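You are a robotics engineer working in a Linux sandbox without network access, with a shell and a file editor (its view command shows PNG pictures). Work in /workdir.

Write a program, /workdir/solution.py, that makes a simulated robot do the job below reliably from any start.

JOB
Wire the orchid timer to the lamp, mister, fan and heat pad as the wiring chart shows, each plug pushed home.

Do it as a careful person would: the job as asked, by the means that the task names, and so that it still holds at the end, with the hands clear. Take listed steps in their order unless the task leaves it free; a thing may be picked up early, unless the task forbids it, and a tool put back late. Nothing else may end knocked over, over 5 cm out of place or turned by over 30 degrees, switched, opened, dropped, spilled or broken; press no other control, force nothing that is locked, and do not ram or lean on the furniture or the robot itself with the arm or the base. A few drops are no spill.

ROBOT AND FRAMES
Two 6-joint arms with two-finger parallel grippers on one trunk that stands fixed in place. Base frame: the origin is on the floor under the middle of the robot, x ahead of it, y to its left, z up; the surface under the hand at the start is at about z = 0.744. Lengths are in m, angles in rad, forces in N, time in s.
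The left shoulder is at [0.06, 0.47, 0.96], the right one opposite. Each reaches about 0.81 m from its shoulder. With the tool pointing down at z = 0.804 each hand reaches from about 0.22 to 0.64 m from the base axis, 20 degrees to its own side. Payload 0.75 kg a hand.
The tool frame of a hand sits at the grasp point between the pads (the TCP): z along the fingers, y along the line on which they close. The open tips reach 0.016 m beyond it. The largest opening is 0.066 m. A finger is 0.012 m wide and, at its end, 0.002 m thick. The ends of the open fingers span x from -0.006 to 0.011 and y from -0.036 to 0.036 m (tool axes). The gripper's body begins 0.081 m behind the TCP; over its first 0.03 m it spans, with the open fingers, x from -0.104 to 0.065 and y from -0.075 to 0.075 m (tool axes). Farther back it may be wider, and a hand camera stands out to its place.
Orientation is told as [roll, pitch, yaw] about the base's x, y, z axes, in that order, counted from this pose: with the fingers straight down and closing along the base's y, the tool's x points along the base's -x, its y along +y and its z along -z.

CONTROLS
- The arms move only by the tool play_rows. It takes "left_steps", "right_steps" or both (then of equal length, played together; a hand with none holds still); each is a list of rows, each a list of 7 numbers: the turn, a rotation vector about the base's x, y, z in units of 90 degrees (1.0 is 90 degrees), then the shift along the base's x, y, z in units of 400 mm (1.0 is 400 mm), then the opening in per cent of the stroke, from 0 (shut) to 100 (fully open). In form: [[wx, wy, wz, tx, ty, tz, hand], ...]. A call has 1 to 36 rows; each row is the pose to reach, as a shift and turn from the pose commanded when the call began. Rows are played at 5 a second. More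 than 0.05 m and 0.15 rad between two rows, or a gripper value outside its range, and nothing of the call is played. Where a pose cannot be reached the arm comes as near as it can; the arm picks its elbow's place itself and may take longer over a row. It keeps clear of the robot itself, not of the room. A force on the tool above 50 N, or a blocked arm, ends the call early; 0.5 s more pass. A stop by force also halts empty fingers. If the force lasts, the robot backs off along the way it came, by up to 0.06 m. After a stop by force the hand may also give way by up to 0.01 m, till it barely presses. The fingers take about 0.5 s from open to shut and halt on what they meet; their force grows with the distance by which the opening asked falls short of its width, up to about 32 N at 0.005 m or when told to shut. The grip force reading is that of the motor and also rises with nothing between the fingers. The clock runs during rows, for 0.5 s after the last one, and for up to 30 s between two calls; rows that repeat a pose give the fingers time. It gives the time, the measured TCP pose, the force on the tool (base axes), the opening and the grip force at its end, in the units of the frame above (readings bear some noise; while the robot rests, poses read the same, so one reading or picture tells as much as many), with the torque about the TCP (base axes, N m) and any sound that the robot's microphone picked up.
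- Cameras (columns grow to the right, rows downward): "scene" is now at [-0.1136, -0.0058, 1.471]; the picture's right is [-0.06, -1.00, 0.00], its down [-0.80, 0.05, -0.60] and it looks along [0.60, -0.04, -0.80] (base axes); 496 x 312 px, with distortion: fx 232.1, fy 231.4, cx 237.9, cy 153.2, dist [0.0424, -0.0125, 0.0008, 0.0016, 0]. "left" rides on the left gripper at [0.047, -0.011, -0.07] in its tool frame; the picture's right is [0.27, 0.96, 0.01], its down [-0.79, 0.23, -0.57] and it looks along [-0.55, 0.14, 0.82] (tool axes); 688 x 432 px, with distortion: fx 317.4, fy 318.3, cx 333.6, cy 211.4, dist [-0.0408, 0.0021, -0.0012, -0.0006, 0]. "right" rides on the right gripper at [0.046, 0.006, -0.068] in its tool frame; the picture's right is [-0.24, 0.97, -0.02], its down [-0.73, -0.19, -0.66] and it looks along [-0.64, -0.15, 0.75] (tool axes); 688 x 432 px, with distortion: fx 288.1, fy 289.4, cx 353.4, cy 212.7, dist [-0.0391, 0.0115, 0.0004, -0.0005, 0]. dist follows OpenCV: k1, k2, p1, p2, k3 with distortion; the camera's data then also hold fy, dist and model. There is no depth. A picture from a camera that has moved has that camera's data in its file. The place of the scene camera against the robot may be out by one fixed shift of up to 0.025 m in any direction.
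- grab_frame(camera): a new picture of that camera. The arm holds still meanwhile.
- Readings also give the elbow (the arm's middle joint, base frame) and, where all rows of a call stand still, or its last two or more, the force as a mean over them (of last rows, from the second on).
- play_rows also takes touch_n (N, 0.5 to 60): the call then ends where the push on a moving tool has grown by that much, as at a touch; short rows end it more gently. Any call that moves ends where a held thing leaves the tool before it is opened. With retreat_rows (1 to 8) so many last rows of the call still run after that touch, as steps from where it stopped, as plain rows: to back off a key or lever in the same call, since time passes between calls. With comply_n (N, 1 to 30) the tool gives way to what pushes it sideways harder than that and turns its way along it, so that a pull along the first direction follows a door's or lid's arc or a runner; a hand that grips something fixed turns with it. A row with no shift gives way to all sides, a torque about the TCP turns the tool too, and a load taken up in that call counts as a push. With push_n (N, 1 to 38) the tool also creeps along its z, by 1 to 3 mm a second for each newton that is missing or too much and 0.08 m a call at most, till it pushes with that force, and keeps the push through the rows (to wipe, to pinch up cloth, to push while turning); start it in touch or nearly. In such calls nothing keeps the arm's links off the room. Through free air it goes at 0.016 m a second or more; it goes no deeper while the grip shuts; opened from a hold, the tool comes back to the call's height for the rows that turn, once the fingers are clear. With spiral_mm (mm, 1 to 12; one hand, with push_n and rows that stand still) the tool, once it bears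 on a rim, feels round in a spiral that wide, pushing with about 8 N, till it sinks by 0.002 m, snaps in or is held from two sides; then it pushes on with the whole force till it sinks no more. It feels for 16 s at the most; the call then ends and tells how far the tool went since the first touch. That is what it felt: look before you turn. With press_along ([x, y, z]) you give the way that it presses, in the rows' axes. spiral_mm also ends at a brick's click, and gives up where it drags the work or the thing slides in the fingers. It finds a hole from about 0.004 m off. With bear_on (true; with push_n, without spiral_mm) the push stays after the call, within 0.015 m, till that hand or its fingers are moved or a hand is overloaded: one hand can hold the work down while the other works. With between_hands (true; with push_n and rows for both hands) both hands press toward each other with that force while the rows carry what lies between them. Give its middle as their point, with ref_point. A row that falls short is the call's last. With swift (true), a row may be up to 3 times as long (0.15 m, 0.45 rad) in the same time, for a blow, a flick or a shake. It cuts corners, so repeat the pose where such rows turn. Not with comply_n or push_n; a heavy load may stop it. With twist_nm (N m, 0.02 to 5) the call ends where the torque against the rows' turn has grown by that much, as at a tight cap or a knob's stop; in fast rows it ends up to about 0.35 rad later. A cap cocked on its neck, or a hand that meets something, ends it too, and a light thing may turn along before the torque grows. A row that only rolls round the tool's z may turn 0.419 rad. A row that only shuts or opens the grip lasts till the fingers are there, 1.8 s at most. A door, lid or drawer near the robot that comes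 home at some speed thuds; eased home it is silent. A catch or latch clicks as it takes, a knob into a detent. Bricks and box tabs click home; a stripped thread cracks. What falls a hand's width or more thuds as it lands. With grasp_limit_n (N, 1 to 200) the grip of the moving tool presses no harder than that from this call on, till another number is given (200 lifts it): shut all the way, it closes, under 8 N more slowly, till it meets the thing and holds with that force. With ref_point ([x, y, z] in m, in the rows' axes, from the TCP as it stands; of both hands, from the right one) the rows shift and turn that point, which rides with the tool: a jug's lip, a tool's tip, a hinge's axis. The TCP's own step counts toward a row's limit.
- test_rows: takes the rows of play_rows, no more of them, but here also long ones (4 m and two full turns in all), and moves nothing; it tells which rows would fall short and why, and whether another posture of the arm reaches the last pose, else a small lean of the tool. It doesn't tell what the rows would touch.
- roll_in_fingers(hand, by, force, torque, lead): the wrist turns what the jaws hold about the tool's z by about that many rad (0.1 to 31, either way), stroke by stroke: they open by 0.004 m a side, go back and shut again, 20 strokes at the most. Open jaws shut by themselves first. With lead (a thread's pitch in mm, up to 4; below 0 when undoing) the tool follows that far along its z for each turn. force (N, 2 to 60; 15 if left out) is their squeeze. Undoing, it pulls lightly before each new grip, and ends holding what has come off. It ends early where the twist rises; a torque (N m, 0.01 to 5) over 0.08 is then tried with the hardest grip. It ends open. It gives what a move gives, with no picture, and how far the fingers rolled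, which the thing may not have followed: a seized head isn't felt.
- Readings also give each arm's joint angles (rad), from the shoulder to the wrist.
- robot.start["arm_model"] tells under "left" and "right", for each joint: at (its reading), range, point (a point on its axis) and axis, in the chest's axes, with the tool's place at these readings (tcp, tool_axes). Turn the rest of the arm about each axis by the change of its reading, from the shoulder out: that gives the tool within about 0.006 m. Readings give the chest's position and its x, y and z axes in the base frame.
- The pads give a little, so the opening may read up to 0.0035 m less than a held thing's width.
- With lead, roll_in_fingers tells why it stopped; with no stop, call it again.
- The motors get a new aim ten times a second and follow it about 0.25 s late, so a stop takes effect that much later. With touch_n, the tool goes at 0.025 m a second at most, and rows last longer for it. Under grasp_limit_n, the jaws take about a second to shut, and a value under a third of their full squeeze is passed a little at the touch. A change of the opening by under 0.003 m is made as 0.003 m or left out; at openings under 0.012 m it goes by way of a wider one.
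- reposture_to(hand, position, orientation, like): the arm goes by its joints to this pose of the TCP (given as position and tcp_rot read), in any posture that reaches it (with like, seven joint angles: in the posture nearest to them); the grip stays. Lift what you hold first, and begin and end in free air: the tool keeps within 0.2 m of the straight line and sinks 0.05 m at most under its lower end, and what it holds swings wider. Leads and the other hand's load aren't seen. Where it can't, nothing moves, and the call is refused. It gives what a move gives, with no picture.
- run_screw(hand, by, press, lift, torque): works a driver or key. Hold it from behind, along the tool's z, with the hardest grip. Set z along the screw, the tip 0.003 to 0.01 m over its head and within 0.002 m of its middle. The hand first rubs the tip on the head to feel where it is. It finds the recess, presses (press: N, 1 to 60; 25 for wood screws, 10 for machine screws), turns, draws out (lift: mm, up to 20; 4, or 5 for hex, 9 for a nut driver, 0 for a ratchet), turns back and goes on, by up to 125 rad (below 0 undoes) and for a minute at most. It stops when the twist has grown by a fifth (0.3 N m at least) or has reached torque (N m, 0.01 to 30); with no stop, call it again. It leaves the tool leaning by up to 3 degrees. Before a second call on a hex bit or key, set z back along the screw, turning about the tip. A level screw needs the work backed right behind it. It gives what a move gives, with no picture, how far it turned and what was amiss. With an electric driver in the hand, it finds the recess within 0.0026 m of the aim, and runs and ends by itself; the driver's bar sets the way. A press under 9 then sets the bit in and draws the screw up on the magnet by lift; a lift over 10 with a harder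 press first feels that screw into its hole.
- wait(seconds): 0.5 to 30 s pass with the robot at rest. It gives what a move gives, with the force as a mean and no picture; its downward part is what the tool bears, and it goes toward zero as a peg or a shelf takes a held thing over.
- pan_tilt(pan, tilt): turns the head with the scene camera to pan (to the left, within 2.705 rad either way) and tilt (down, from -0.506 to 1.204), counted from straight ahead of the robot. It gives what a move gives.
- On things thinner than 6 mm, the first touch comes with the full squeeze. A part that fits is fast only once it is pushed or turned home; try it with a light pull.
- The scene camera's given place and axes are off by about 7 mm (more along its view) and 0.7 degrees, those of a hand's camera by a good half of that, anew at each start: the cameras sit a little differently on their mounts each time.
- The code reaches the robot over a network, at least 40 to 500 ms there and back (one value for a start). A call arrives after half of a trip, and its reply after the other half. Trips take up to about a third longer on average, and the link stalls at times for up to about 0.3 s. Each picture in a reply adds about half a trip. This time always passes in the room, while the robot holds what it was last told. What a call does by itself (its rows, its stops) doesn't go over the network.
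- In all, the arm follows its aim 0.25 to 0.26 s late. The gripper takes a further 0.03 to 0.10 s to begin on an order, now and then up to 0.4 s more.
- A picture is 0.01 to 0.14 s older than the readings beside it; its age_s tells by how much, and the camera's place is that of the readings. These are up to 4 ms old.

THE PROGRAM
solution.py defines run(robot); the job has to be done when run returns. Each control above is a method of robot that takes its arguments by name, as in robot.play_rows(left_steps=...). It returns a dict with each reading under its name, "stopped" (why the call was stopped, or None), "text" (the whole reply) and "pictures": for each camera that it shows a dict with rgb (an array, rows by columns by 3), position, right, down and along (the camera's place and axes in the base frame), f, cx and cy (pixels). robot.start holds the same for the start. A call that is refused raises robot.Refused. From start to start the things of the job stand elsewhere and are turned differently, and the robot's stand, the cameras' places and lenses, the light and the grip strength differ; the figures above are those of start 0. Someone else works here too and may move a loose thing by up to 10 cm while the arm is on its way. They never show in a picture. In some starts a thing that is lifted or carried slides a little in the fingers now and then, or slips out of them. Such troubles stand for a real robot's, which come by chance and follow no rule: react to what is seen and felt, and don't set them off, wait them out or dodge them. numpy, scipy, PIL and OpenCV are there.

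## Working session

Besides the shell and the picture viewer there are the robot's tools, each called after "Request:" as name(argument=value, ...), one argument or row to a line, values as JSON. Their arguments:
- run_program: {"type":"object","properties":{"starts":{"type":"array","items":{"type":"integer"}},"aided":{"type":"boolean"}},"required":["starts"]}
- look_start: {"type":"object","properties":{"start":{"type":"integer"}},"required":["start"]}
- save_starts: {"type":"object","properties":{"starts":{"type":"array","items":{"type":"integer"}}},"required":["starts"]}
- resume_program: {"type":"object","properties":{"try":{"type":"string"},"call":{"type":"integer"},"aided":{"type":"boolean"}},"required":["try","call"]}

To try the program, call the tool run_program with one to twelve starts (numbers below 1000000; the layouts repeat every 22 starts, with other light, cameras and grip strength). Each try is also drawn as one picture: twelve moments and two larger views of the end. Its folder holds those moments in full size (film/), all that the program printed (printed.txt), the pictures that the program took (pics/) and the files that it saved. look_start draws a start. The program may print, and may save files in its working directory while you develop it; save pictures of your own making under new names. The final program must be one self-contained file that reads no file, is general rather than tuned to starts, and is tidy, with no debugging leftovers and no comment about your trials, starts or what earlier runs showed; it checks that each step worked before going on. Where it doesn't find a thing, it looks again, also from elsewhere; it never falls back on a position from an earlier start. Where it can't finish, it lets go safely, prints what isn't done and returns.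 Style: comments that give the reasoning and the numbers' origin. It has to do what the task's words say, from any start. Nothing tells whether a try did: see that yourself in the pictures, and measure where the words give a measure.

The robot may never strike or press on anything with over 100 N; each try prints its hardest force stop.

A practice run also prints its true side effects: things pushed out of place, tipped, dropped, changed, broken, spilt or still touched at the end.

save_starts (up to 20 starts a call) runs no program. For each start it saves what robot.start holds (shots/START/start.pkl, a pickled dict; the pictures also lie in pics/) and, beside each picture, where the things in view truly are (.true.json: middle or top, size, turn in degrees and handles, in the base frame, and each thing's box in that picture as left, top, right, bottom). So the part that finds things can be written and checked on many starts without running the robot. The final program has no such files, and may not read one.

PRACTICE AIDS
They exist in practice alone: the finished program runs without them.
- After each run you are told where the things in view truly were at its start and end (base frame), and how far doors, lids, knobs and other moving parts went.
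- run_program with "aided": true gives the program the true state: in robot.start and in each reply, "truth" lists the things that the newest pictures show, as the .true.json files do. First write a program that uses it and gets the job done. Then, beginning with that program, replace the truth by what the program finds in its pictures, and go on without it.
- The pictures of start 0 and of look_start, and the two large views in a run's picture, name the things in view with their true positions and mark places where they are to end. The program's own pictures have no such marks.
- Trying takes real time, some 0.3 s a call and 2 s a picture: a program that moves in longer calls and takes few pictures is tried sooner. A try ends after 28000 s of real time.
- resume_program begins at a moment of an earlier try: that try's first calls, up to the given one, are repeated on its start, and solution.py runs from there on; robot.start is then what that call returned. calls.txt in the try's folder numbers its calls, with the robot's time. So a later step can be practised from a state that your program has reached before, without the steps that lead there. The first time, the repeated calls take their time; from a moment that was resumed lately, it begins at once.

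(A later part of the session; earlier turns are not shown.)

Request:
run_program(
  starts=[3,1,2,12,13,16,17,18,19,20],
  aided=true,
)

```text
start 3: the program ran to its end; ended at 759 s after 398 calls; force stops 0; side effects: none; picture: runs/020_start3/film.png
truly, at the start (base frame, m): black lead middle [0.35, 0.408, 0.74]; barrel plug middle [0.37, 0.556, 0.745], turned 162.0 degrees; barrel plug middle [0.447, 0.453, 0.745], turned 162.0 degrees; black lead middle [0.312, 0.197, 0.74]; barrel plug middle [0.399, 0.279, 0.745], turned 107.0 degrees; barrel plug middle [0.436, 0.203, 0.745], turned 135.0 degrees; black lead middle [0.304, 0.051, 0.74]; barrel plug middle [0.425, 0.076, 0.745], turned 93.0 degrees; barrel plug middle [0.415, 0.043, 0.745], turned 96.0 degrees; black lead middle [0.421, -0.155, 0.74]; barrel plug middle [0.54, -0.115, 0.745], turned 92.0 degrees; barrel plug middle [0.534, -0.218, 0.745], turned 71.0 degrees; perch middle [0.221, 0.531, 0.757], turned -102.0 degrees; ant moat middle [0.405, 0.572, 0.747], turned 111.0 degrees; perch middle [0.233, 0.584, 0.757], turned -102.0 degrees; perch block middle [0.252, 0.608, 0.748], turned -102.0 degrees
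truly, at the end (base frame, m): black lead middle [0.397, 0.311, 0.761]; barrel plug middle [0.447, 0.477, 0.774], turned 104.0 degrees; barrel plug middle [0.515, 0.184, 0.773], turned 103.0 degrees; black lead middle [0.381, 0.267, 0.753]; barrel plug middle [0.478, 0.345, 0.773], turned 103.0 degrees; barrel plug middle [0.506, 0.223, 0.773], turned 103.0 degrees; black lead middle [0.437, 0.019, 0.753]; barrel plug middle [0.533, 0.107, 0.773], turned 103.0 degrees; barrel plug middle [0.561, -0.015, 0.773], turned 103.0 degrees; black lead middle [0.473, -0.02, 0.76]; barrel plug middle [0.524, 0.146, 0.773], turned 103.0 degrees; barrel plug middle [0.592, -0.146, 0.773], turned 102.0 degrees; perch middle [0.221, 0.531, 0.757], turned -102.0 degrees; perch middle [0.233, 0.584, 0.757], turned -102.0 degrees; perch block middle [0.252, 0.608, 0.748], turned -102.0 degrees; perch middle [0.245, 0.637, 0.757], turned -102.0 degrees
56 l 2; 92 l 1; 126 l drag; 151 l 3; 190 l 0; 227 r 6; 262 l 5; 297 r shift; 324 r 7; 359 l 4; Traceback (most recent call last):
  File "solution.py", line 1777, in run
    try: _run(Rec())
         ~~~~^^^^^^^
  File "solution.py", line 1754, in run
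    job.work()
    ~~~~~~~~^^
  File "solution.py", line 1730, in work
    survey, faulty = self.survey(thorough=stalls >= 2 or len(self.snapped) == len(PORTS))
                     ~~~~~~~~~~~^^^^^^^^^^^^^^^^^^^^^^^^^^^^^^^^^^^^^^^^^^^^^^^^^^^^^^^^^
  File "solution.py", line 1599, in survey
    seated += [plug] * filled
              ~~~~~~~^~~~~~~~
TypeError: can't multiply sequence by non-int of type 'numpy.bool'
Traceback (most recent call last):
  File "solution.py", line 1777, in run
    try: _run(Rec())
         ~~~~^^^^^^^
  File "solution.py", line 1754, in run
    job.work()
    ~~~~~~~~^^
  File "solution.py", line 1730, in work
    survey, faulty = self.survey(thorough=stalls >= 2 or len(self.snapped) == len(PORTS))
                     ~~~~~~~~~~~^^^^^^^^^^^^^^^^^^^^^^^^^^^^^^^^^^^^^^^^^^^^^^^^^^^^^^^^^
  File "solution.py", line 1599, in survey
    seated += [plug] * filled
              ~~~~~~~^~~~~~~~
TypeError: can't multiply sequence by non-int of type 'numpy.bool'

start 1: the program ran to its end; ended at 604 s after 314 calls; force stops 0; side effects: none; picture: runs/020_start1/film.png
truly, at the start (base frame, m): black lead middle [0.308, 0.165, 0.74]; barrel plug middle [0.379, 0.254, 0.742], turned 124.0 degrees; barrel plug middle [0.436, 0.185, 0.742], turned 99.0 degrees; black lead middle [0.36, 0.115, 0.741]; barrel plug middle [0.448, 0.222, 0.742], turned 124.0 degrees; barrel plug middle [0.483, 0.092, 0.742], turned 104.0 degrees; black lead middle [0.315, -0.094, 0.738]; barrel plug middle [0.397, -0.022, 0.742], turned 124.0 degrees; barrel plug middle [0.437, -0.059, 0.742], turned 118.0 degrees; black lead middle [0.409, -0.131, 0.741]; barrel plug middle [0.528, -0.199, 0.742], turned 49.0 degrees; barrel plug middle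 [0.449, -0.227, 0.742], turned 53.0 degrees; perch middle [0.377, 0.424, 0.754], turned -71.0 degrees; perch middle [0.36, 0.474, 0.754], turned -71.0 degrees
truly, at the end (base frame, m): black lead middle [0.417, 0.173, 0.755]; barrel plug middle [0.482, 0.334, 0.769], turned 99.0 degrees; barrel plug middle [0.519, 0.036, 0.77], turned 96.0 degrees; black lead middle [0.422, 0.076, 0.754]; barrel plug middle [0.506, 0.114, 0.748], turned 157.0 degrees; barrel plug middle [0.514, 0.072, 0.769], turned 99.0 degrees; black lead middle [0.427, -0.121, 0.751]; barrel plug middle [0.529, -0.038, 0.769], turned 98.0 degrees; barrel plug middle [0.546, -0.166, 0.769], turned 98.0 degrees; black lead middle [0.461, -0.162, 0.756]; barrel plug middle [0.524, -0.002, 0.77], turned 98.0 degrees; barrel plug middle [0.566, -0.3, 0.77], turned 97.0 degrees; perch middle [0.36, 0.474, 0.754], turned -71.0 degrees; perch middle [0.343, 0.524, 0.754], turned -71.0 degrees; perch middle [0.377, 0.424, 0.754], turned -71.0 degrees; perch middle [0.326, 0.574, 0.754], turned -71.0 degrees
56 r 4; 90 r 6; 125 r 7; 159 r 5; 191 l 2; 225 l 3; 257 l 0; Looking again: no plug that is still to go in was found within reach.
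Looking again: no plug that is still to go in was found within reach.
Traceback (most recent call last):
  File "solution.py", line 1777, in run
    try: _run(Rec())
         ~~~~^^^^^^^
  File "solution.py", line 1754, in run
    job.work()
    ~~~~~~~~^^
  File "solution.py", line 1730, in work
    survey, faulty = self.survey(thorough=stalls >= 2 or len(self.snapped) == len(PORTS))
                     ~~~~~~~~~~~^^^^^^^^^^^^^^^^^^^^^^^^^^^^^^^^^^^^^^^^^^^^^^^^^^^^^^^^^
  File "solution.py", line 1599, in survey
    seated += [plug] * filled
              ~~~~~~~^~~~~~~~
TypeError: can't multiply sequence by non-int of type 'numpy.bool'
Traceback (most recent call last):
  File "solution.py", line 1777, in run
    try: _run(Rec())
         ~~~~^^^^^^^
  File "solution.py", line 1754, in run
    job.work()
    ~~~~~~~~^^
  File "solution.py", line 1730, in work
    survey, faulty = self.survey(thorough=stalls >= 2 or len(self.snapped) == len(PORTS))
                     ~~~~~~~~~~~^^^^^^^^^^^^^^^^^^^^^^^^^^^^^^^^^^^^^^^^^^^^^^^^^^^^^^^^^
  File "solution.py", line 1599, in survey
    seated += [plug] * filled
              ~~~~~~~^~~~~~~~
TypeError: can't multiply sequence by non-int of type 'numpy.bool'

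start 2: the program ran to its end; ended at 705 s after 352 calls; force stops 0; side effects: none; picture: runs/020_start2/film.png
truly, at the start (base frame, m): black lead middle [0.311, 0.118, 0.736]; barrel plug middle [0.266, 0.235, 0.74], turned -179.0 degrees; barrel plug middle [0.394, 0.226, 0.74], turned 152.0 degrees; black lead middle [0.29, -0.064, 0.737]; barrel plug middle [0.365, 0.0, 0.74], turned 97.0 degrees; barrel plug middle [0.435, -0.125, 0.74], turned 69.0 degrees; black lead middle [0.339, -0.078, 0.736]; barrel plug middle [0.462, -0.085, 0.74], turned 68.0 degrees; barrel plug middle [0.432, -0.159, 0.74], turned 68.0 degrees; black lead middle [0.373, -0.188, 0.736]; barrel plug middle [0.508, -0.206, 0.74], turned 69.0 degrees; barrel plug middle [0.45, -0.263, 0.74], turned 62.0 degrees; perch middle [0.286, 0.378, 0.752], turned -101.0 degrees; perch middle [0.296, 0.431, 0.752], turned -101.0 degrees; ant moat middle [0.416, 0.417, 0.743], turned 68.0 degrees; perch block middle [0.315, 0.454, 0.743], turned -101.0 degrees
truly, at the end (base frame, m): black lead middle [0.376, 0.09, 0.748]; barrel plug middle [0.48, 0.168, 0.768], turned 97.0 degrees; barrel plug middle [0.495, 0.041, 0.768], turned 97.0 degrees; black lead middle [0.397, 0.142, 0.755]; barrel plug middle [0.465, 0.302, 0.768], turned 98.0 degrees; barrel plug middle [0.5, 0.003, 0.768], turned 97.0 degrees; black lead middle [0.406, -0.154, 0.749]; barrel plug middle [0.509, -0.073, 0.768], turned 97.0 degrees; barrel plug middle [0.525, -0.199, 0.768], turned 97.0 degrees; black lead middle [0.438, -0.195, 0.756]; barrel plug middle [0.505, -0.035, 0.768], turned 98.0 degrees; barrel plug middle [0.543, -0.333, 0.768], turned 96.0 degrees; perch middle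 [0.296, 0.431, 0.752], turned -101.0 degrees; perch middle [0.306, 0.483, 0.752], turned -101.0 degrees; perch middle [0.286, 0.378, 0.752], turned -101.0 degrees; perch block middle [0.315, 0.454, 0.743], turned -101.0 degrees
53 l 2; 88 l 1; 121 r 3; 156 r 4; 191 r 7; 226 r 6; 260 r 5; 294 r drag; 317 l 0; Traceback (most recent call last):
  File "solution.py", line 1777, in run
    try: _run(Rec())
         ~~~~^^^^^^^
  File "solution.py", line 1754, in run
    job.work()
    ~~~~~~~~^^
  File "solution.py", line 1730, in work
    survey, faulty = self.survey(thorough=stalls >= 2 or len(self.snapped) == len(PORTS))
                     ~~~~~~~~~~~^^^^^^^^^^^^^^^^^^^^^^^^^^^^^^^^^^^^^^^^^^^^^^^^^^^^^^^^^
  File "solution.py", line 1599, in survey
    seated += [plug] * filled
              ~~~~~~~^~~~~~~~
TypeError: can't multiply sequence by non-int of type 'numpy.bool'
Traceback (most recent call last):
  File "solution.py", line 1777, in run
    try: _run(Rec())
         ~~~~^^^^^^^
  File "solution.py", line 1754, in run
    job.work()
    ~~~~~~~~^^
  File "solution.py", line 1730, in work
    survey, faulty = self.survey(thorough=stalls >= 2 or len(self.snapped) == len(PORTS))
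                     ~~~~~~~~~~~^^^^^^^^^^^^^^^^^^^^^^^^^^^^^^^^^^^^^^^^^^^^^^^^^^^^^^^^^
  File "solution.py", line 1599, in survey
    seated += [plug] * filled
              ~~~~~~~^~~~~~~~
TypeError: can't multiply sequence by non-int of type 'numpy.bool'

start 12: the program ran to its end; ended at 692 s after 330 calls; force stops 0; side effects: none; picture: runs/020_start12/film.png
truly, at the start (base frame, m): black lead middle [0.277, 0.265, 0.74]; barrel plug middle [0.379, 0.324, 0.744], turned 93.0 degrees; barrel plug middle [0.399, 0.256, 0.744], turned 114.0 degrees; black lead middle [0.311, 0.008, 0.74]; barrel plug middle [0.385, 0.106, 0.744], turned 124.0 degrees; barrel plug middle [0.43, 0.04, 0.744], turned 124.0 degrees; black lead middle [0.313, -0.036, 0.742]; barrel plug middle [0.441, -0.021, 0.744], turned 94.0 degrees; barrel plug middle [0.415, -0.069, 0.744], turned 86.0 degrees; black lead middle [0.288, -0.28, 0.74]; barrel plug middle [0.4, -0.264, 0.744], turned 114.0 degrees; barrel plug middle [0.398, -0.325, 0.744], turned 83.0 degrees; ant moat middle [0.399, 0.449, 0.746], turned 138.0 degrees; perch middle [0.28, 0.454, 0.756], turned -79.0 degrees; nectar bottle middle [0.455, 0.537, 0.818], turned 109.0 degrees; perch middle [0.27, 0.507, 0.756], turned -79.0 degrees
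truly, at the end (base frame, m): black lead middle [0.39, 0.163, 0.761]; barrel plug middle [0.451, 0.326, 0.772], turned 99.0 degrees; barrel plug middle [0.498, 0.028, 0.772], turned 100.0 degrees; black lead middle [0.37, 0.11, 0.753]; barrel plug middle [0.471, 0.192, 0.772], turned 99.0 degrees; barrel plug middle [0.492, 0.066, 0.771], turned 99.0 degrees; black lead middle [0.41, -0.131, 0.753]; barrel plug middle [0.51, -0.047, 0.772], turned 99.0 degrees; barrel plug middle [0.53, -0.173, 0.772], turned 99.0 degrees; black lead middle [0.444, -0.17, 0.761]; barrel plug middle [0.504, -0.009, 0.772], turned 99.0 degrees; perch middle [0.28, 0.454, 0.756], turned -79.0 degrees; perch middle [0.27, 0.507, 0.756], turned -79.0 degrees; perch middle [0.259, 0.561, 0.756], turned -79.0 degrees; perch block middle [0.278, 0.537, 0.747], turned -79.0 degrees; nectar bottle middle [0.455, 0.537, 0.818], turned 109.0 degrees
53 l 2; 86 l 1; 120 l 3; 155 l 0; 191 r 6; 227 r 5; 260 r 4; 293 r 7; Traceback (most recent call last):
  File "solution.py", line 1777, in run
    try: _run(Rec())
         ~~~~^^^^^^^
  File "solution.py", line 1754, in run
    job.work()
    ~~~~~~~~^^
  File "solution.py", line 1730, in work
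    survey, faulty = self.survey(thorough=stalls >= 2 or len(self.snapped) == len(PORTS))
                     ~~~~~~~~~~~^^^^^^^^^^^^^^^^^^^^^^^^^^^^^^^^^^^^^^^^^^^^^^^^^^^^^^^^^
  File "solution.py", line 1599, in survey
    seated += [plug] * filled
              ~~~~~~~^~~~~~~~
TypeError: can't multiply sequence by non-int of type 'numpy.bool'
Traceback (most recent call last):
  File "solution.py", line 1777, in run
    try: _run(Rec())
         ~~~~^^^^^^^
  File "solution.py", line 1754, in run
    job.work()
    ~~~~~~~~^^
  File "solution.py", line 1730, in work
    survey, faulty = self.survey(thorough=stalls >= 2 or len(self.snapped) == len(PORTS))
                     ~~~~~~~~~~~^^^^^^^^^^^^^^^^^^^^^^^^^^^^^^^^^^^^^^^^^^^^^^^^^^^^^^^^^
  File "solution.py", line 1599, in survey
    seated += [plug] * filled
              ~~~~~~~^~~~~~~~
TypeError: can't multiply sequence by non-int of type 'numpy.bool'

start 13: the program ran to its end; ended at 796 s after 371 calls; force stops 0; side effects: none; picture: runs/020_start13/film.png
truly, at the start (base frame, m): black lead middle [0.362, 0.17, 0.752]; barrel plug middle [0.41, 0.301, 0.754], turned 152.0 degrees; barrel plug middle [0.441, 0.226, 0.754], turned 163.0 degrees; black lead middle [0.367, 0.156, 0.75]; barrel plug middle [0.456, 0.096, 0.754], turned 39.0 degrees; barrel plug middle [0.452, 0.065, 0.754], turned 50.0 degrees; black lead middle [0.361, -0.091, 0.75]; barrel plug middle [0.481, -0.094, 0.754], turned 71.0 degrees; barrel plug middle [0.453, -0.179, 0.754], turned 64.0 degrees; black lead middle [0.277, -0.169, 0.75]; barrel plug middle [0.397, -0.226, 0.754], turned 23.0 degrees; barrel plug middle [0.292, -0.293, 0.754], turned 41.0 degrees; perch middle [0.352, 0.467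, 0.767], turned -125.0 degrees
truly, at the end (base frame, m): black lead middle [0.38, -0.024, 0.79]; barrel plug middle [0.512, 0.006, 0.782], turned -94.0 degrees; barrel plug middle [0.382, 0.043, 0.756], turned 124.0 degrees; black lead middle [0.409, 0.117, 0.762]; barrel plug middle [0.526, 0.172, 0.782], turned 86.0 degrees; barrel plug middle [0.515, 0.044, 0.782], turned 85.0 degrees; black lead middle [0.389, -0.12, 0.764]; barrel plug middle [0.506, -0.07, 0.782], turned 85.0 degrees; black lead middle [0.277, -0.169, 0.75]; barrel plug middle [0.397, -0.226, 0.754], turned 23.0 degrees; barrel plug middle [0.292, -0.293, 0.754], turned 41.0 degrees; perch middle [0.352, 0.467, 0.767], turned -125.0 degrees; perch middle [0.385, 0.513, 0.767], turned -125.0 degrees; perch block middle [0.413, 0.528, 0.758], turned -125.0 degrees; perch middle [0.418, 0.56, 0.767], turned -125.0 degrees; perch middle [0.451, 0.607, 0.767], turned -125.0 degrees
55 l 1; 93 l 2; 125 l drag; 150 l shift; 175 l drag; 200 r 5; 235 r 6; 268 l 3; 303 r drag; 326 l 0; Looking again: a plug was not where it had been seen.
348 l 0; Looking again: the fingers did not close on the plug alone.
Traceback (most recent call last):
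  File "solution.py", line 1777, in run
    try: _run(Rec())
         ~~~~^^^^^^^
  File "solution.py", line 1754, in run
    job.work()
    ~~~~~~~~^^
  File "solution.py", line 1730, in work
    survey, faulty = self.survey(thorough=stalls >= 2 or len(self.snapped) == len(PORTS))
                     ~~~~~~~~~~~^^^^^^^^^^^^^^^^^^^^^^^^^^^^^^^^^^^^^^^^^^^^^^^^^^^^^^^^^
  File "solution.py", line 1599, in survey
    seated += [plug] * filled
              ~~~~~~~^~~~~~~~
TypeError: can't multiply sequence by non-int of type 'numpy.bool'
Traceback (most recent call last):
  File "solution.py", line 1777, in run
    try: _run(Rec())
         ~~~~^^^^^^^
  File "solution.py", line 1754, in run
    job.work()
    ~~~~~~~~^^
  File "solution.py", line 1730, in work
    survey, faulty = self.survey(thorough=stalls >= 2 or len(self.snapped) == len(PORTS))
                     ~~~~~~~~~~~^^^^^^^^^^^^^^^^^^^^^^^^^^^^^^^^^^^^^^^^^^^^^^^^^^^^^^^^^
  File "solution.py", line 1599, in survey
    seated += [plug] * filled
              ~~~~~~~^~~~~~~~
TypeError: can't multiply sequence by non-int of type 'numpy.bool'

start 16: the program ran to its end; ended at 732 s after 382 calls; force stops 0; side effects: none; picture: runs/020_start16/film.png
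truly, at the start (base frame, m): black lead middle [0.311, 0.165, 0.751]; barrel plug middle [0.445, 0.215, 0.754], turned 100.0 degrees; barrel plug middle [0.398, 0.159, 0.754], turned 123.0 degrees; black lead middle [0.331, 0.091, 0.749]; barrel plug middle [0.453, 0.124, 0.754], turned 109.0 degrees; barrel plug middle [0.44, 0.048, 0.754], turned 91.0 degrees; black lead middle [0.311, -0.153, 0.749]; barrel plug middle [0.331, -0.019, 0.754], turned 169.0 degrees; barrel plug middle [0.422, -0.101, 0.754], turned 145.0 degrees; black lead middle [0.368, -0.249, 0.749]; barrel plug middle [0.479, -0.193, 0.754], turned 92.0 degrees; barrel plug middle [0.479, -0.32, 0.754], turned 48.0 degrees; perch middle [0.322, 0.338, 0.767], turned -79.0 degrees; perch middle [0.311, 0.395, 0.767], turned -79.0 degrees; perch block middle [0.32, 0.426, 0.758], turned -79.0 degrees; perch middle [0.3, 0.452, 0.767], turned -79.0 degrees
truly, at the end (base frame, m): black lead middle [0.404, 0.131, 0.77]; barrel plug middle [0.478, 0.289, 0.783], turned 95.0 degrees; barrel plug middle [0.501, -0.01, 0.782], turned 94.0 degrees; black lead middle [0.379, 0.086, 0.762]; barrel plug middle [0.487, 0.154, 0.782], turned 95.0 degrees; barrel plug middle [0.497, 0.029, 0.782], turned 95.0 degrees; black lead middle [0.399, -0.161, 0.762]; barrel plug middle [0.507, -0.088, 0.782], turned 95.0 degrees; barrel plug middle [0.516, -0.214, 0.782], turned 94.0 degrees; black lead middle [0.43, -0.207, 0.767]; barrel plug middle [0.503, -0.05, 0.782], turned 96.0 degrees; barrel plug middle [0.529, -0.349, 0.782], turned 94.0 degrees; perch middle [0.3, 0.452, 0.767], turned -79.0 degrees; perch middle [0.29, 0.509, 0.767], turned -79.0 degrees; perch middle [0.311, 0.395, 0.767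], turned -79.0 degrees; perch block middle [0.32, 0.426, 0.758], turned -79.0 degrees
56 r 4; 95 r 6; 134 r shift; 161 r 7; 200 r 5; 237 l 2; 272 l 3; 307 l 1; 345 l 0; Traceback (most recent call last):
  File "solution.py", line 1777, in run
    try: _run(Rec())
         ~~~~^^^^^^^
  File "solution.py", line 1754, in run
    job.work()
    ~~~~~~~~^^
  File "solution.py", line 1730, in work
    survey, faulty = self.survey(thorough=stalls >= 2 or len(self.snapped) == len(PORTS))
                     ~~~~~~~~~~~^^^^^^^^^^^^^^^^^^^^^^^^^^^^^^^^^^^^^^^^^^^^^^^^^^^^^^^^^
  File "solution.py", line 1599, in survey
    seated += [plug] * filled
              ~~~~~~~^~~~~~~~
TypeError: can't multiply sequence by non-int of type 'numpy.bool'
Traceback (most recent call last):
  File "solution.py", line 1777, in run
    try: _run(Rec())
         ~~~~^^^^^^^
  File "solution.py", line 1754, in run
    job.work()
    ~~~~~~~~^^
  File "solution.py", line 1730, in work
    survey, faulty = self.survey(thorough=stalls >= 2 or len(self.snapped) == len(PORTS))
                     ~~~~~~~~~~~^^^^^^^^^^^^^^^^^^^^^^^^^^^^^^^^^^^^^^^^^^^^^^^^^^^^^^^^^
  File "solution.py", line 1599, in survey
    seated += [plug] * filled
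              ~~~~~~~^~~~~~~~
TypeError: can't multiply sequence by non-int of type 'numpy.bool'

start 17: the program ran to its end; ended at 651 s after 396 calls; force stops 0; side effects: none; picture: runs/020_start17/film.png
truly, at the start (base frame, m): black lead middle [0.289, 0.192, 0.749]; barrel plug middle [0.386, 0.211, 0.753], turned 73.0 degrees; barrel plug middle [0.418, 0.184, 0.753], turned 108.0 degrees; black lead middle [0.27, 0.099, 0.749]; barrel plug middle [0.383, 0.109, 0.753], turned 88.0 degrees; barrel plug middle [0.386, 0.078, 0.753], turned 73.0 degrees; black lead middle [0.313, -0.075, 0.749]; barrel plug middle [0.41, 0.01, 0.753], turned 121.0 degrees; barrel plug middle [0.436, -0.108, 0.753], turned 73.0 degrees; black lead middle [0.321, -0.296, 0.749]; barrel plug middle [0.419, -0.238, 0.753], turned 88.0 degrees; barrel plug middle [0.453, -0.336, 0.753], turned 84.0 degrees; perch middle [0.293, 0.413, 0.766], turned -75.0 degrees
truly, at the end (base frame, m): black lead middle [0.381, 0.133, 0.77]; barrel plug middle [0.445, 0.294, 0.782], turned 100.0 degrees; barrel plug middle [0.488, -0.002, 0.782], turned 97.0 degrees; black lead middle [0.361, 0.09, 0.763]; barrel plug middle [0.464, 0.161, 0.782], turned 99.0 degrees; barrel plug middle [0.483, 0.037, 0.782], turned 99.0 degrees; black lead middle [0.398, -0.163, 0.762]; barrel plug middle [0.5, -0.081, 0.782], turned 98.0 degrees; barrel plug middle [0.519, -0.205, 0.782], turned 98.0 degrees; black lead middle [0.433, -0.202, 0.77]; barrel plug middle [0.494, -0.042, 0.782], turned 98.0 degrees; barrel plug middle [0.538, -0.338, 0.782], turned 98.0 degrees; perch middle [0.278, 0.468, 0.766], turned -75.0 degrees; perch middle [0.293, 0.413, 0.766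], turned -75.0 degrees; perch middle [0.263, 0.524, 0.766], turned -75.0 degrees; perch block middle [0.285, 0.5, 0.757], turned -75.0 degrees
58 r 6; 96 r 5; 134 r 7; 171 l 3; 213 l 0; 254 l 1; 295 l 2; 332 r drag; 358 r 4; Traceback (most recent call last):
  File "solution.py", line 1777, in run
    try: _run(Rec())
         ~~~~^^^^^^^
  File "solution.py", line 1754, in run
    job.work()
    ~~~~~~~~^^
  File "solution.py", line 1730, in work
    survey, faulty = self.survey(thorough=stalls >= 2 or len(self.snapped) == len(PORTS))
                     ~~~~~~~~~~~^^^^^^^^^^^^^^^^^^^^^^^^^^^^^^^^^^^^^^^^^^^^^^^^^^^^^^^^^
  File "solution.py", line 1599, in survey
    seated += [plug] * filled
              ~~~~~~~^~~~~~~~
TypeError: can't multiply sequence by non-int of type 'numpy.bool'
Traceback (most recent call last):
  File "solution.py", line 1777, in run
    try: _run(Rec())
         ~~~~^^^^^^^
  File "solution.py", line 1754, in run
    job.work()
    ~~~~~~~~^^
  File "solution.py", line 1730, in work
    survey, faulty = self.survey(thorough=stalls >= 2 or len(self.snapped) == len(PORTS))
                     ~~~~~~~~~~~^^^^^^^^^^^^^^^^^^^^^^^^^^^^^^^^^^^^^^^^^^^^^^^^^^^^^^^^^
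  File "solution.py", line 1599, in survey
    seated += [plug] * filled
              ~~~~~~~^~~~~~~~
TypeError: can't multiply sequence by non-int of type 'numpy.bool'

start 18: the program ran to its end; ended at 498 s after 283 calls; force stops 1, the hardest at 50 N; side effects: none; picture: runs/020_start18/film.png
truly, at the start (base frame, m): black lead middle [0.294, 0.257, 0.737]; barrel plug middle [0.384, 0.376, 0.741], turned 121.0 degrees; barrel plug middle [0.418, 0.204, 0.741], turned 104.0 degrees; black lead middle [0.34, 0.131, 0.737]; barrel plug middle [0.46, 0.179, 0.741], turned 96.0 degrees; barrel plug middle [0.447, 0.067, 0.741], turned 54.0 degrees; black lead middle [0.293, -0.072, 0.738]; barrel plug middle [0.414, -0.086, 0.741], turned 103.0 degrees; barrel plug middle [0.396, -0.063, 0.741], turned 98.0 degrees; black lead middle [0.294, -0.143, 0.737]; barrel plug middle [0.397, -0.133, 0.741], turned 44.0 degrees; barrel plug middle [0.389, -0.242, 0.741], turned 28.0 degrees; perch middle [0.315, 0.467, 0.754], turned -76.0 degrees; ant moat middle [0.533, 0.44, 0.743], turned 111.0 degrees
truly, at the end (base frame, m): black lead middle [0.367, 0.122, 0.749]; barrel plug middle [0.481, 0.182, 0.769], turned 89.0 degrees; barrel plug middle [0.48, 0.056, 0.769], turned 89.0 degrees; black lead middle [0.396, 0.167, 0.752]; barrel plug middle [0.483, 0.317, 0.769], turned 90.0 degrees; barrel plug middle [0.479, 0.017, 0.769], turned 88.0 degrees; black lead middle [0.362, -0.002, 0.757]; barrel plug middle [0.478, -0.022, 0.77], turned 87.0 degrees; barrel plug middle [0.461, 0.014, 0.747], turned 114.0 degrees; black lead middle [0.294, -0.143, 0.737]; barrel plug middle [0.397, -0.133, 0.741], turned 45.0 degrees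; barrel plug middle [0.389, -0.242, 0.741], turned 28.0 degrees; perch middle [0.315, 0.467, 0.754], turned -76.0 degrees; perch middle [0.301, 0.524, 0.754], turned -76.0 degrees; perch middle [0.287, 0.58, 0.754], turned -76.0 degrees; perch block middle [0.308, 0.556, 0.745], turned -76.0 degrees
55 l 3; 91 l 0; 128 l 2; 164 l 1; 198 r 4; 234 r drag; Looking again: the fingers did not close on the cable alone.
255 l drag; Looking again: the left arm was stopped: stopped in row 7 (left hand): the force on the tool passed its limit at 50 N (the readings are from after the stop); the commanded pose is now the measured one.
Traceback (most recent call last):
  File "solution.py", line 1777, in run
    try: _run(Rec())
         ~~~~^^^^^^^
  File "solution.py", line 1754, in run
    job.work()
    ~~~~~~~~^^
  File "solution.py", line 1730, in work
    survey, faulty = self.survey(thorough=stalls >= 2 or len(self.snapped) == len(PORTS))
                     ~~~~~~~~~~~^^^^^^^^^^^^^^^^^^^^^^^^^^^^^^^^^^^^^^^^^^^^^^^^^^^^^^^^^
  File "solution.py", line 1599, in survey
    seated += [plug] * filled
              ~~~~~~~^~~~~~~~
TypeError: can't multiply sequence by non-int of type 'numpy.bool'
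Traceback (most recent call last):
  File "solution.py", line 1777, in run
    try: _run(Rec())
         ~~~~^^^^^^^
  File "solution.py", line 1754, in run
    job.work()
    ~~~~~~~~^^
  File "solution.py", line 1730, in work
    survey, faulty = self.survey(thorough=stalls >= 2 or len(self.snapped) == len(PORTS))
                     ~~~~~~~~~~~^^^^^^^^^^^^^^^^^^^^^^^^^^^^^^^^^^^^^^^^^^^^^^^^^^^^^^^^^
  File "solution.py", line 1599, in survey
    seated += [plug] * filled
              ~~~~~~~^~~~~~~~
TypeError: can't multiply sequence by non-int of type 'numpy.bool'

start 19: the program ran to its end; ended at 647 s after 326 calls; force stops 0; side effects: none; picture: runs/020_start19/film.png
truly, at the start (base frame, m): black lead middle [0.35, 0.074, 0.734]; barrel plug middle [0.409, 0.164, 0.739], turned 112.0 degrees; barrel plug middle [0.484, 0.108, 0.739], turned 129.0 degrees; black lead middle [0.332, -0.112, 0.734]; barrel plug middle [0.416, -0.047, 0.739], turned 127.0 degrees; barrel plug middle [0.455, -0.076, 0.739], turned 126.0 degrees; black lead middle [0.327, -0.172, 0.736]; barrel plug middle [0.451, -0.133, 0.739], turned 81.0 degrees; barrel plug middle [0.423, -0.172, 0.739], turned 131.0 degrees; black lead middle [0.339, -0.323, 0.734]; barrel plug middle [0.464, -0.27, 0.739], turned 84.0 degrees; barrel plug middle [0.431, -0.437, 0.739], turned 61.0 degrees; wiring chart middle [0.785, -0.153, 0.854], turned -98.0 degrees; perch middle [0.396, 0.355, 0.753], turned -119.0 degrees
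truly, at the end (base frame, m): black lead middle [0.35, 0.074, 0.734]; barrel plug middle [0.409, 0.165, 0.739], turned 113.0 degrees; barrel plug middle [0.484, 0.108, 0.739], turned 129.0 degrees; black lead middle [0.452, 0.066, 0.75]; barrel plug middle [0.557, 0.202, 0.767], turned 83.0 degrees; barrel plug middle [0.515, -0.095, 0.767], turned 81.0 degrees; black lead middle [0.382, -0.217, 0.748]; barrel plug middle [0.503, -0.172, 0.767], turned 81.0 degrees; black lead middle [0.403, -0.27, 0.756]; barrel plug middle [0.51, -0.134, 0.767], turned 83.0 degrees; barrel plug middle [0.467, -0.431, 0.768], turned 82.0 degrees; perch middle [0.396, 0.355, 0.753], turned -119.0 degrees; perch middle [0.425, 0.408, 0.753], turned -119.0 degrees; perch middle [0.454, 0.461, 0.753], turned -119.0 degrees; perch block middle [0.453, 0.427, 0.743], turned -119.0 degrees; perch middle [0.483, 0.514, 0.753], turned -119.0 degrees
56 r 3; 91 r shift; 119 l 0; 155 r shift; 180 r 5; 216 r 4; 252 r 6; 288 r 7; Traceback (most recent call last):
  File "solution.py", line 1777, in run
    try: _run(Rec())
         ~~~~^^^^^^^
  File "solution.py", line 1754, in run
    job.work()
    ~~~~~~~~^^
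  File "solution.py", line 1730, in work
    survey, faulty = self.survey(thorough=stalls >= 2 or len(self.snapped) == len(PORTS))
                     ~~~~~~~~~~~^^^^^^^^^^^^^^^^^^^^^^^^^^^^^^^^^^^^^^^^^^^^^^^^^^^^^^^^^
  File "solution.py", line 1599, in survey
    seated += [plug] * filled
              ~~~~~~~^~~~~~~~
TypeError: can't multiply sequence by non-int of type 'numpy.bool'
Traceback (most recent call last):
  File "solution.py", line 1777, in run
    try: _run(Rec())
         ~~~~^^^^^^^
  File "solution.py", line 1754, in run
    job.work()
    ~~~~~~~~^^
  File "solution.py", line 1730, in work
    survey, faulty = self.survey(thorough=stalls >= 2 or len(self.snapped) == len(PORTS))
                     ~~~~~~~~~~~^^^^^^^^^^^^^^^^^^^^^^^^^^^^^^^^^^^^^^^^^^^^^^^^^^^^^^^^^
  File "solution.py", line 1599, in survey
    seated += [plug] * filled
              ~~~~~~~^~~~~~~~
TypeError: can't multiply sequence by non-int of type 'numpy.bool'

start 20: the program ran to its end; ended at 735 s after 364 calls; force stops 0; side effects: none; picture: runs/020_start20/film.png
truly, at the start (base frame, m): black lead middle [0.276, 0.298, 0.746]; barrel plug middle [0.385, 0.262, 0.75], turned 38.0 degrees; barrel plug middle [0.311, 0.158, 0.75], turned 22.0 degrees; black lead middle [0.308, 0.165, 0.747]; barrel plug middle [0.446, 0.151, 0.75], turned 75.0 degrees; barrel plug middle [0.378, 0.133, 0.75], turned 106.0 degrees; black lead middle [0.277, 0.031, 0.746]; barrel plug middle [0.424, 0.081, 0.75], turned 100.0 degrees; barrel plug middle [0.348, -0.036, 0.75], turned 104.0 degrees; black lead middle [0.343, -0.249, 0.746]; barrel plug middle [0.443, -0.163, 0.75], turned 108.0 degrees; barrel plug middle [0.462, -0.273, 0.75], turned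 125.0 degrees; perch middle [0.272, 0.396, 0.764], turned -105.0 degrees; perch middle [0.288, 0.455, 0.764], turned -105.0 degrees; ant moat middle [0.485, 0.408, 0.752], turned 124.0 degrees; perch block middle [0.31, 0.48, 0.754], turned -105.0 degrees
truly, at the end (base frame, m): black lead middle [0.375, 0.157, 0.76]; barrel plug middle [0.456, 0.312, 0.778], turned 92.0 degrees; barrel plug middle [0.463, 0.012, 0.778], turned 91.0 degrees; black lead middle [0.349, 0.116, 0.759]; barrel plug middle [0.458, 0.177, 0.778], turned 92.0 degrees; barrel plug middle [0.462, 0.05, 0.778], turned 92.0 degrees; black lead middle [0.399, -0.183, 0.77]; barrel plug middle [0.466, -0.067, 0.779], turned 92.0 degrees; barrel plug middle [0.469, -0.193, 0.778], turned 92.0 degrees; black lead middle [0.386, -0.179, 0.758]; barrel plug middle [0.464, -0.028, 0.778], turned 92.0 degrees; barrel plug middle [0.474, -0.328, 0.778], turned 91.0 degrees; perch middle [0.288, 0.455, 0.764], turned -105.0 degrees; perch middle [0.272, 0.396, 0.764], turned -105.0 degrees; perch middle [0.303, 0.513, 0.764], turned -105.0 degrees; perch block middle [0.31, 0.48, 0.754], turned -105.0 degrees
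56 r 4; 94 r 7; 129 l 5; 168 l 1; 206 r 6; 243 l 3; 283 l 2; 324 l 0; Traceback (most recent call last):
  File "solution.py", line 1777, in run
    try: _run(Rec())
         ~~~~^^^^^^^
  File "solution.py", line 1754, in run
    job.work()
    ~~~~~~~~^^
  File "solution.py", line 1730, in work
    survey, faulty = self.survey(thorough=stalls >= 2 or len(self.snapped) == len(PORTS))
                     ~~~~~~~~~~~^^^^^^^^^^^^^^^^^^^^^^^^^^^^^^^^^^^^^^^^^^^^^^^^^^^^^^^^^
  File "solution.py", line 1599, in survey
    seated += [plug] * filled
              ~~~~~~~^~~~~~~~
TypeError: can't multiply sequence by non-int of type 'numpy.bool'
Traceback (most recent call last):
  File "solution.py", line 1777, in run
    try: _run(Rec())
         ~~~~^^^^^^^
  File "solution.py", line 1754, in run
    job.work()
    ~~~~~~~~^^
  File "solution.py", line 1730, in work
    survey, faulty = self.survey(thorough=stalls >= 2 or len(self.snapped) == len(PORTS))
                     ~~~~~~~~~~~^^^^^^^^^^^^^^^^^^^^^^^^^^^^^^^^^^^^^^^^^^^^^^^^^^^^^^^^^
  File "solution.py", line 1599, in survey
    seated += [plug] * filled
              ~~~~~~~^~~~~~~~
TypeError: can't multiply sequence by non-int of type 'numpy.bool'
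```

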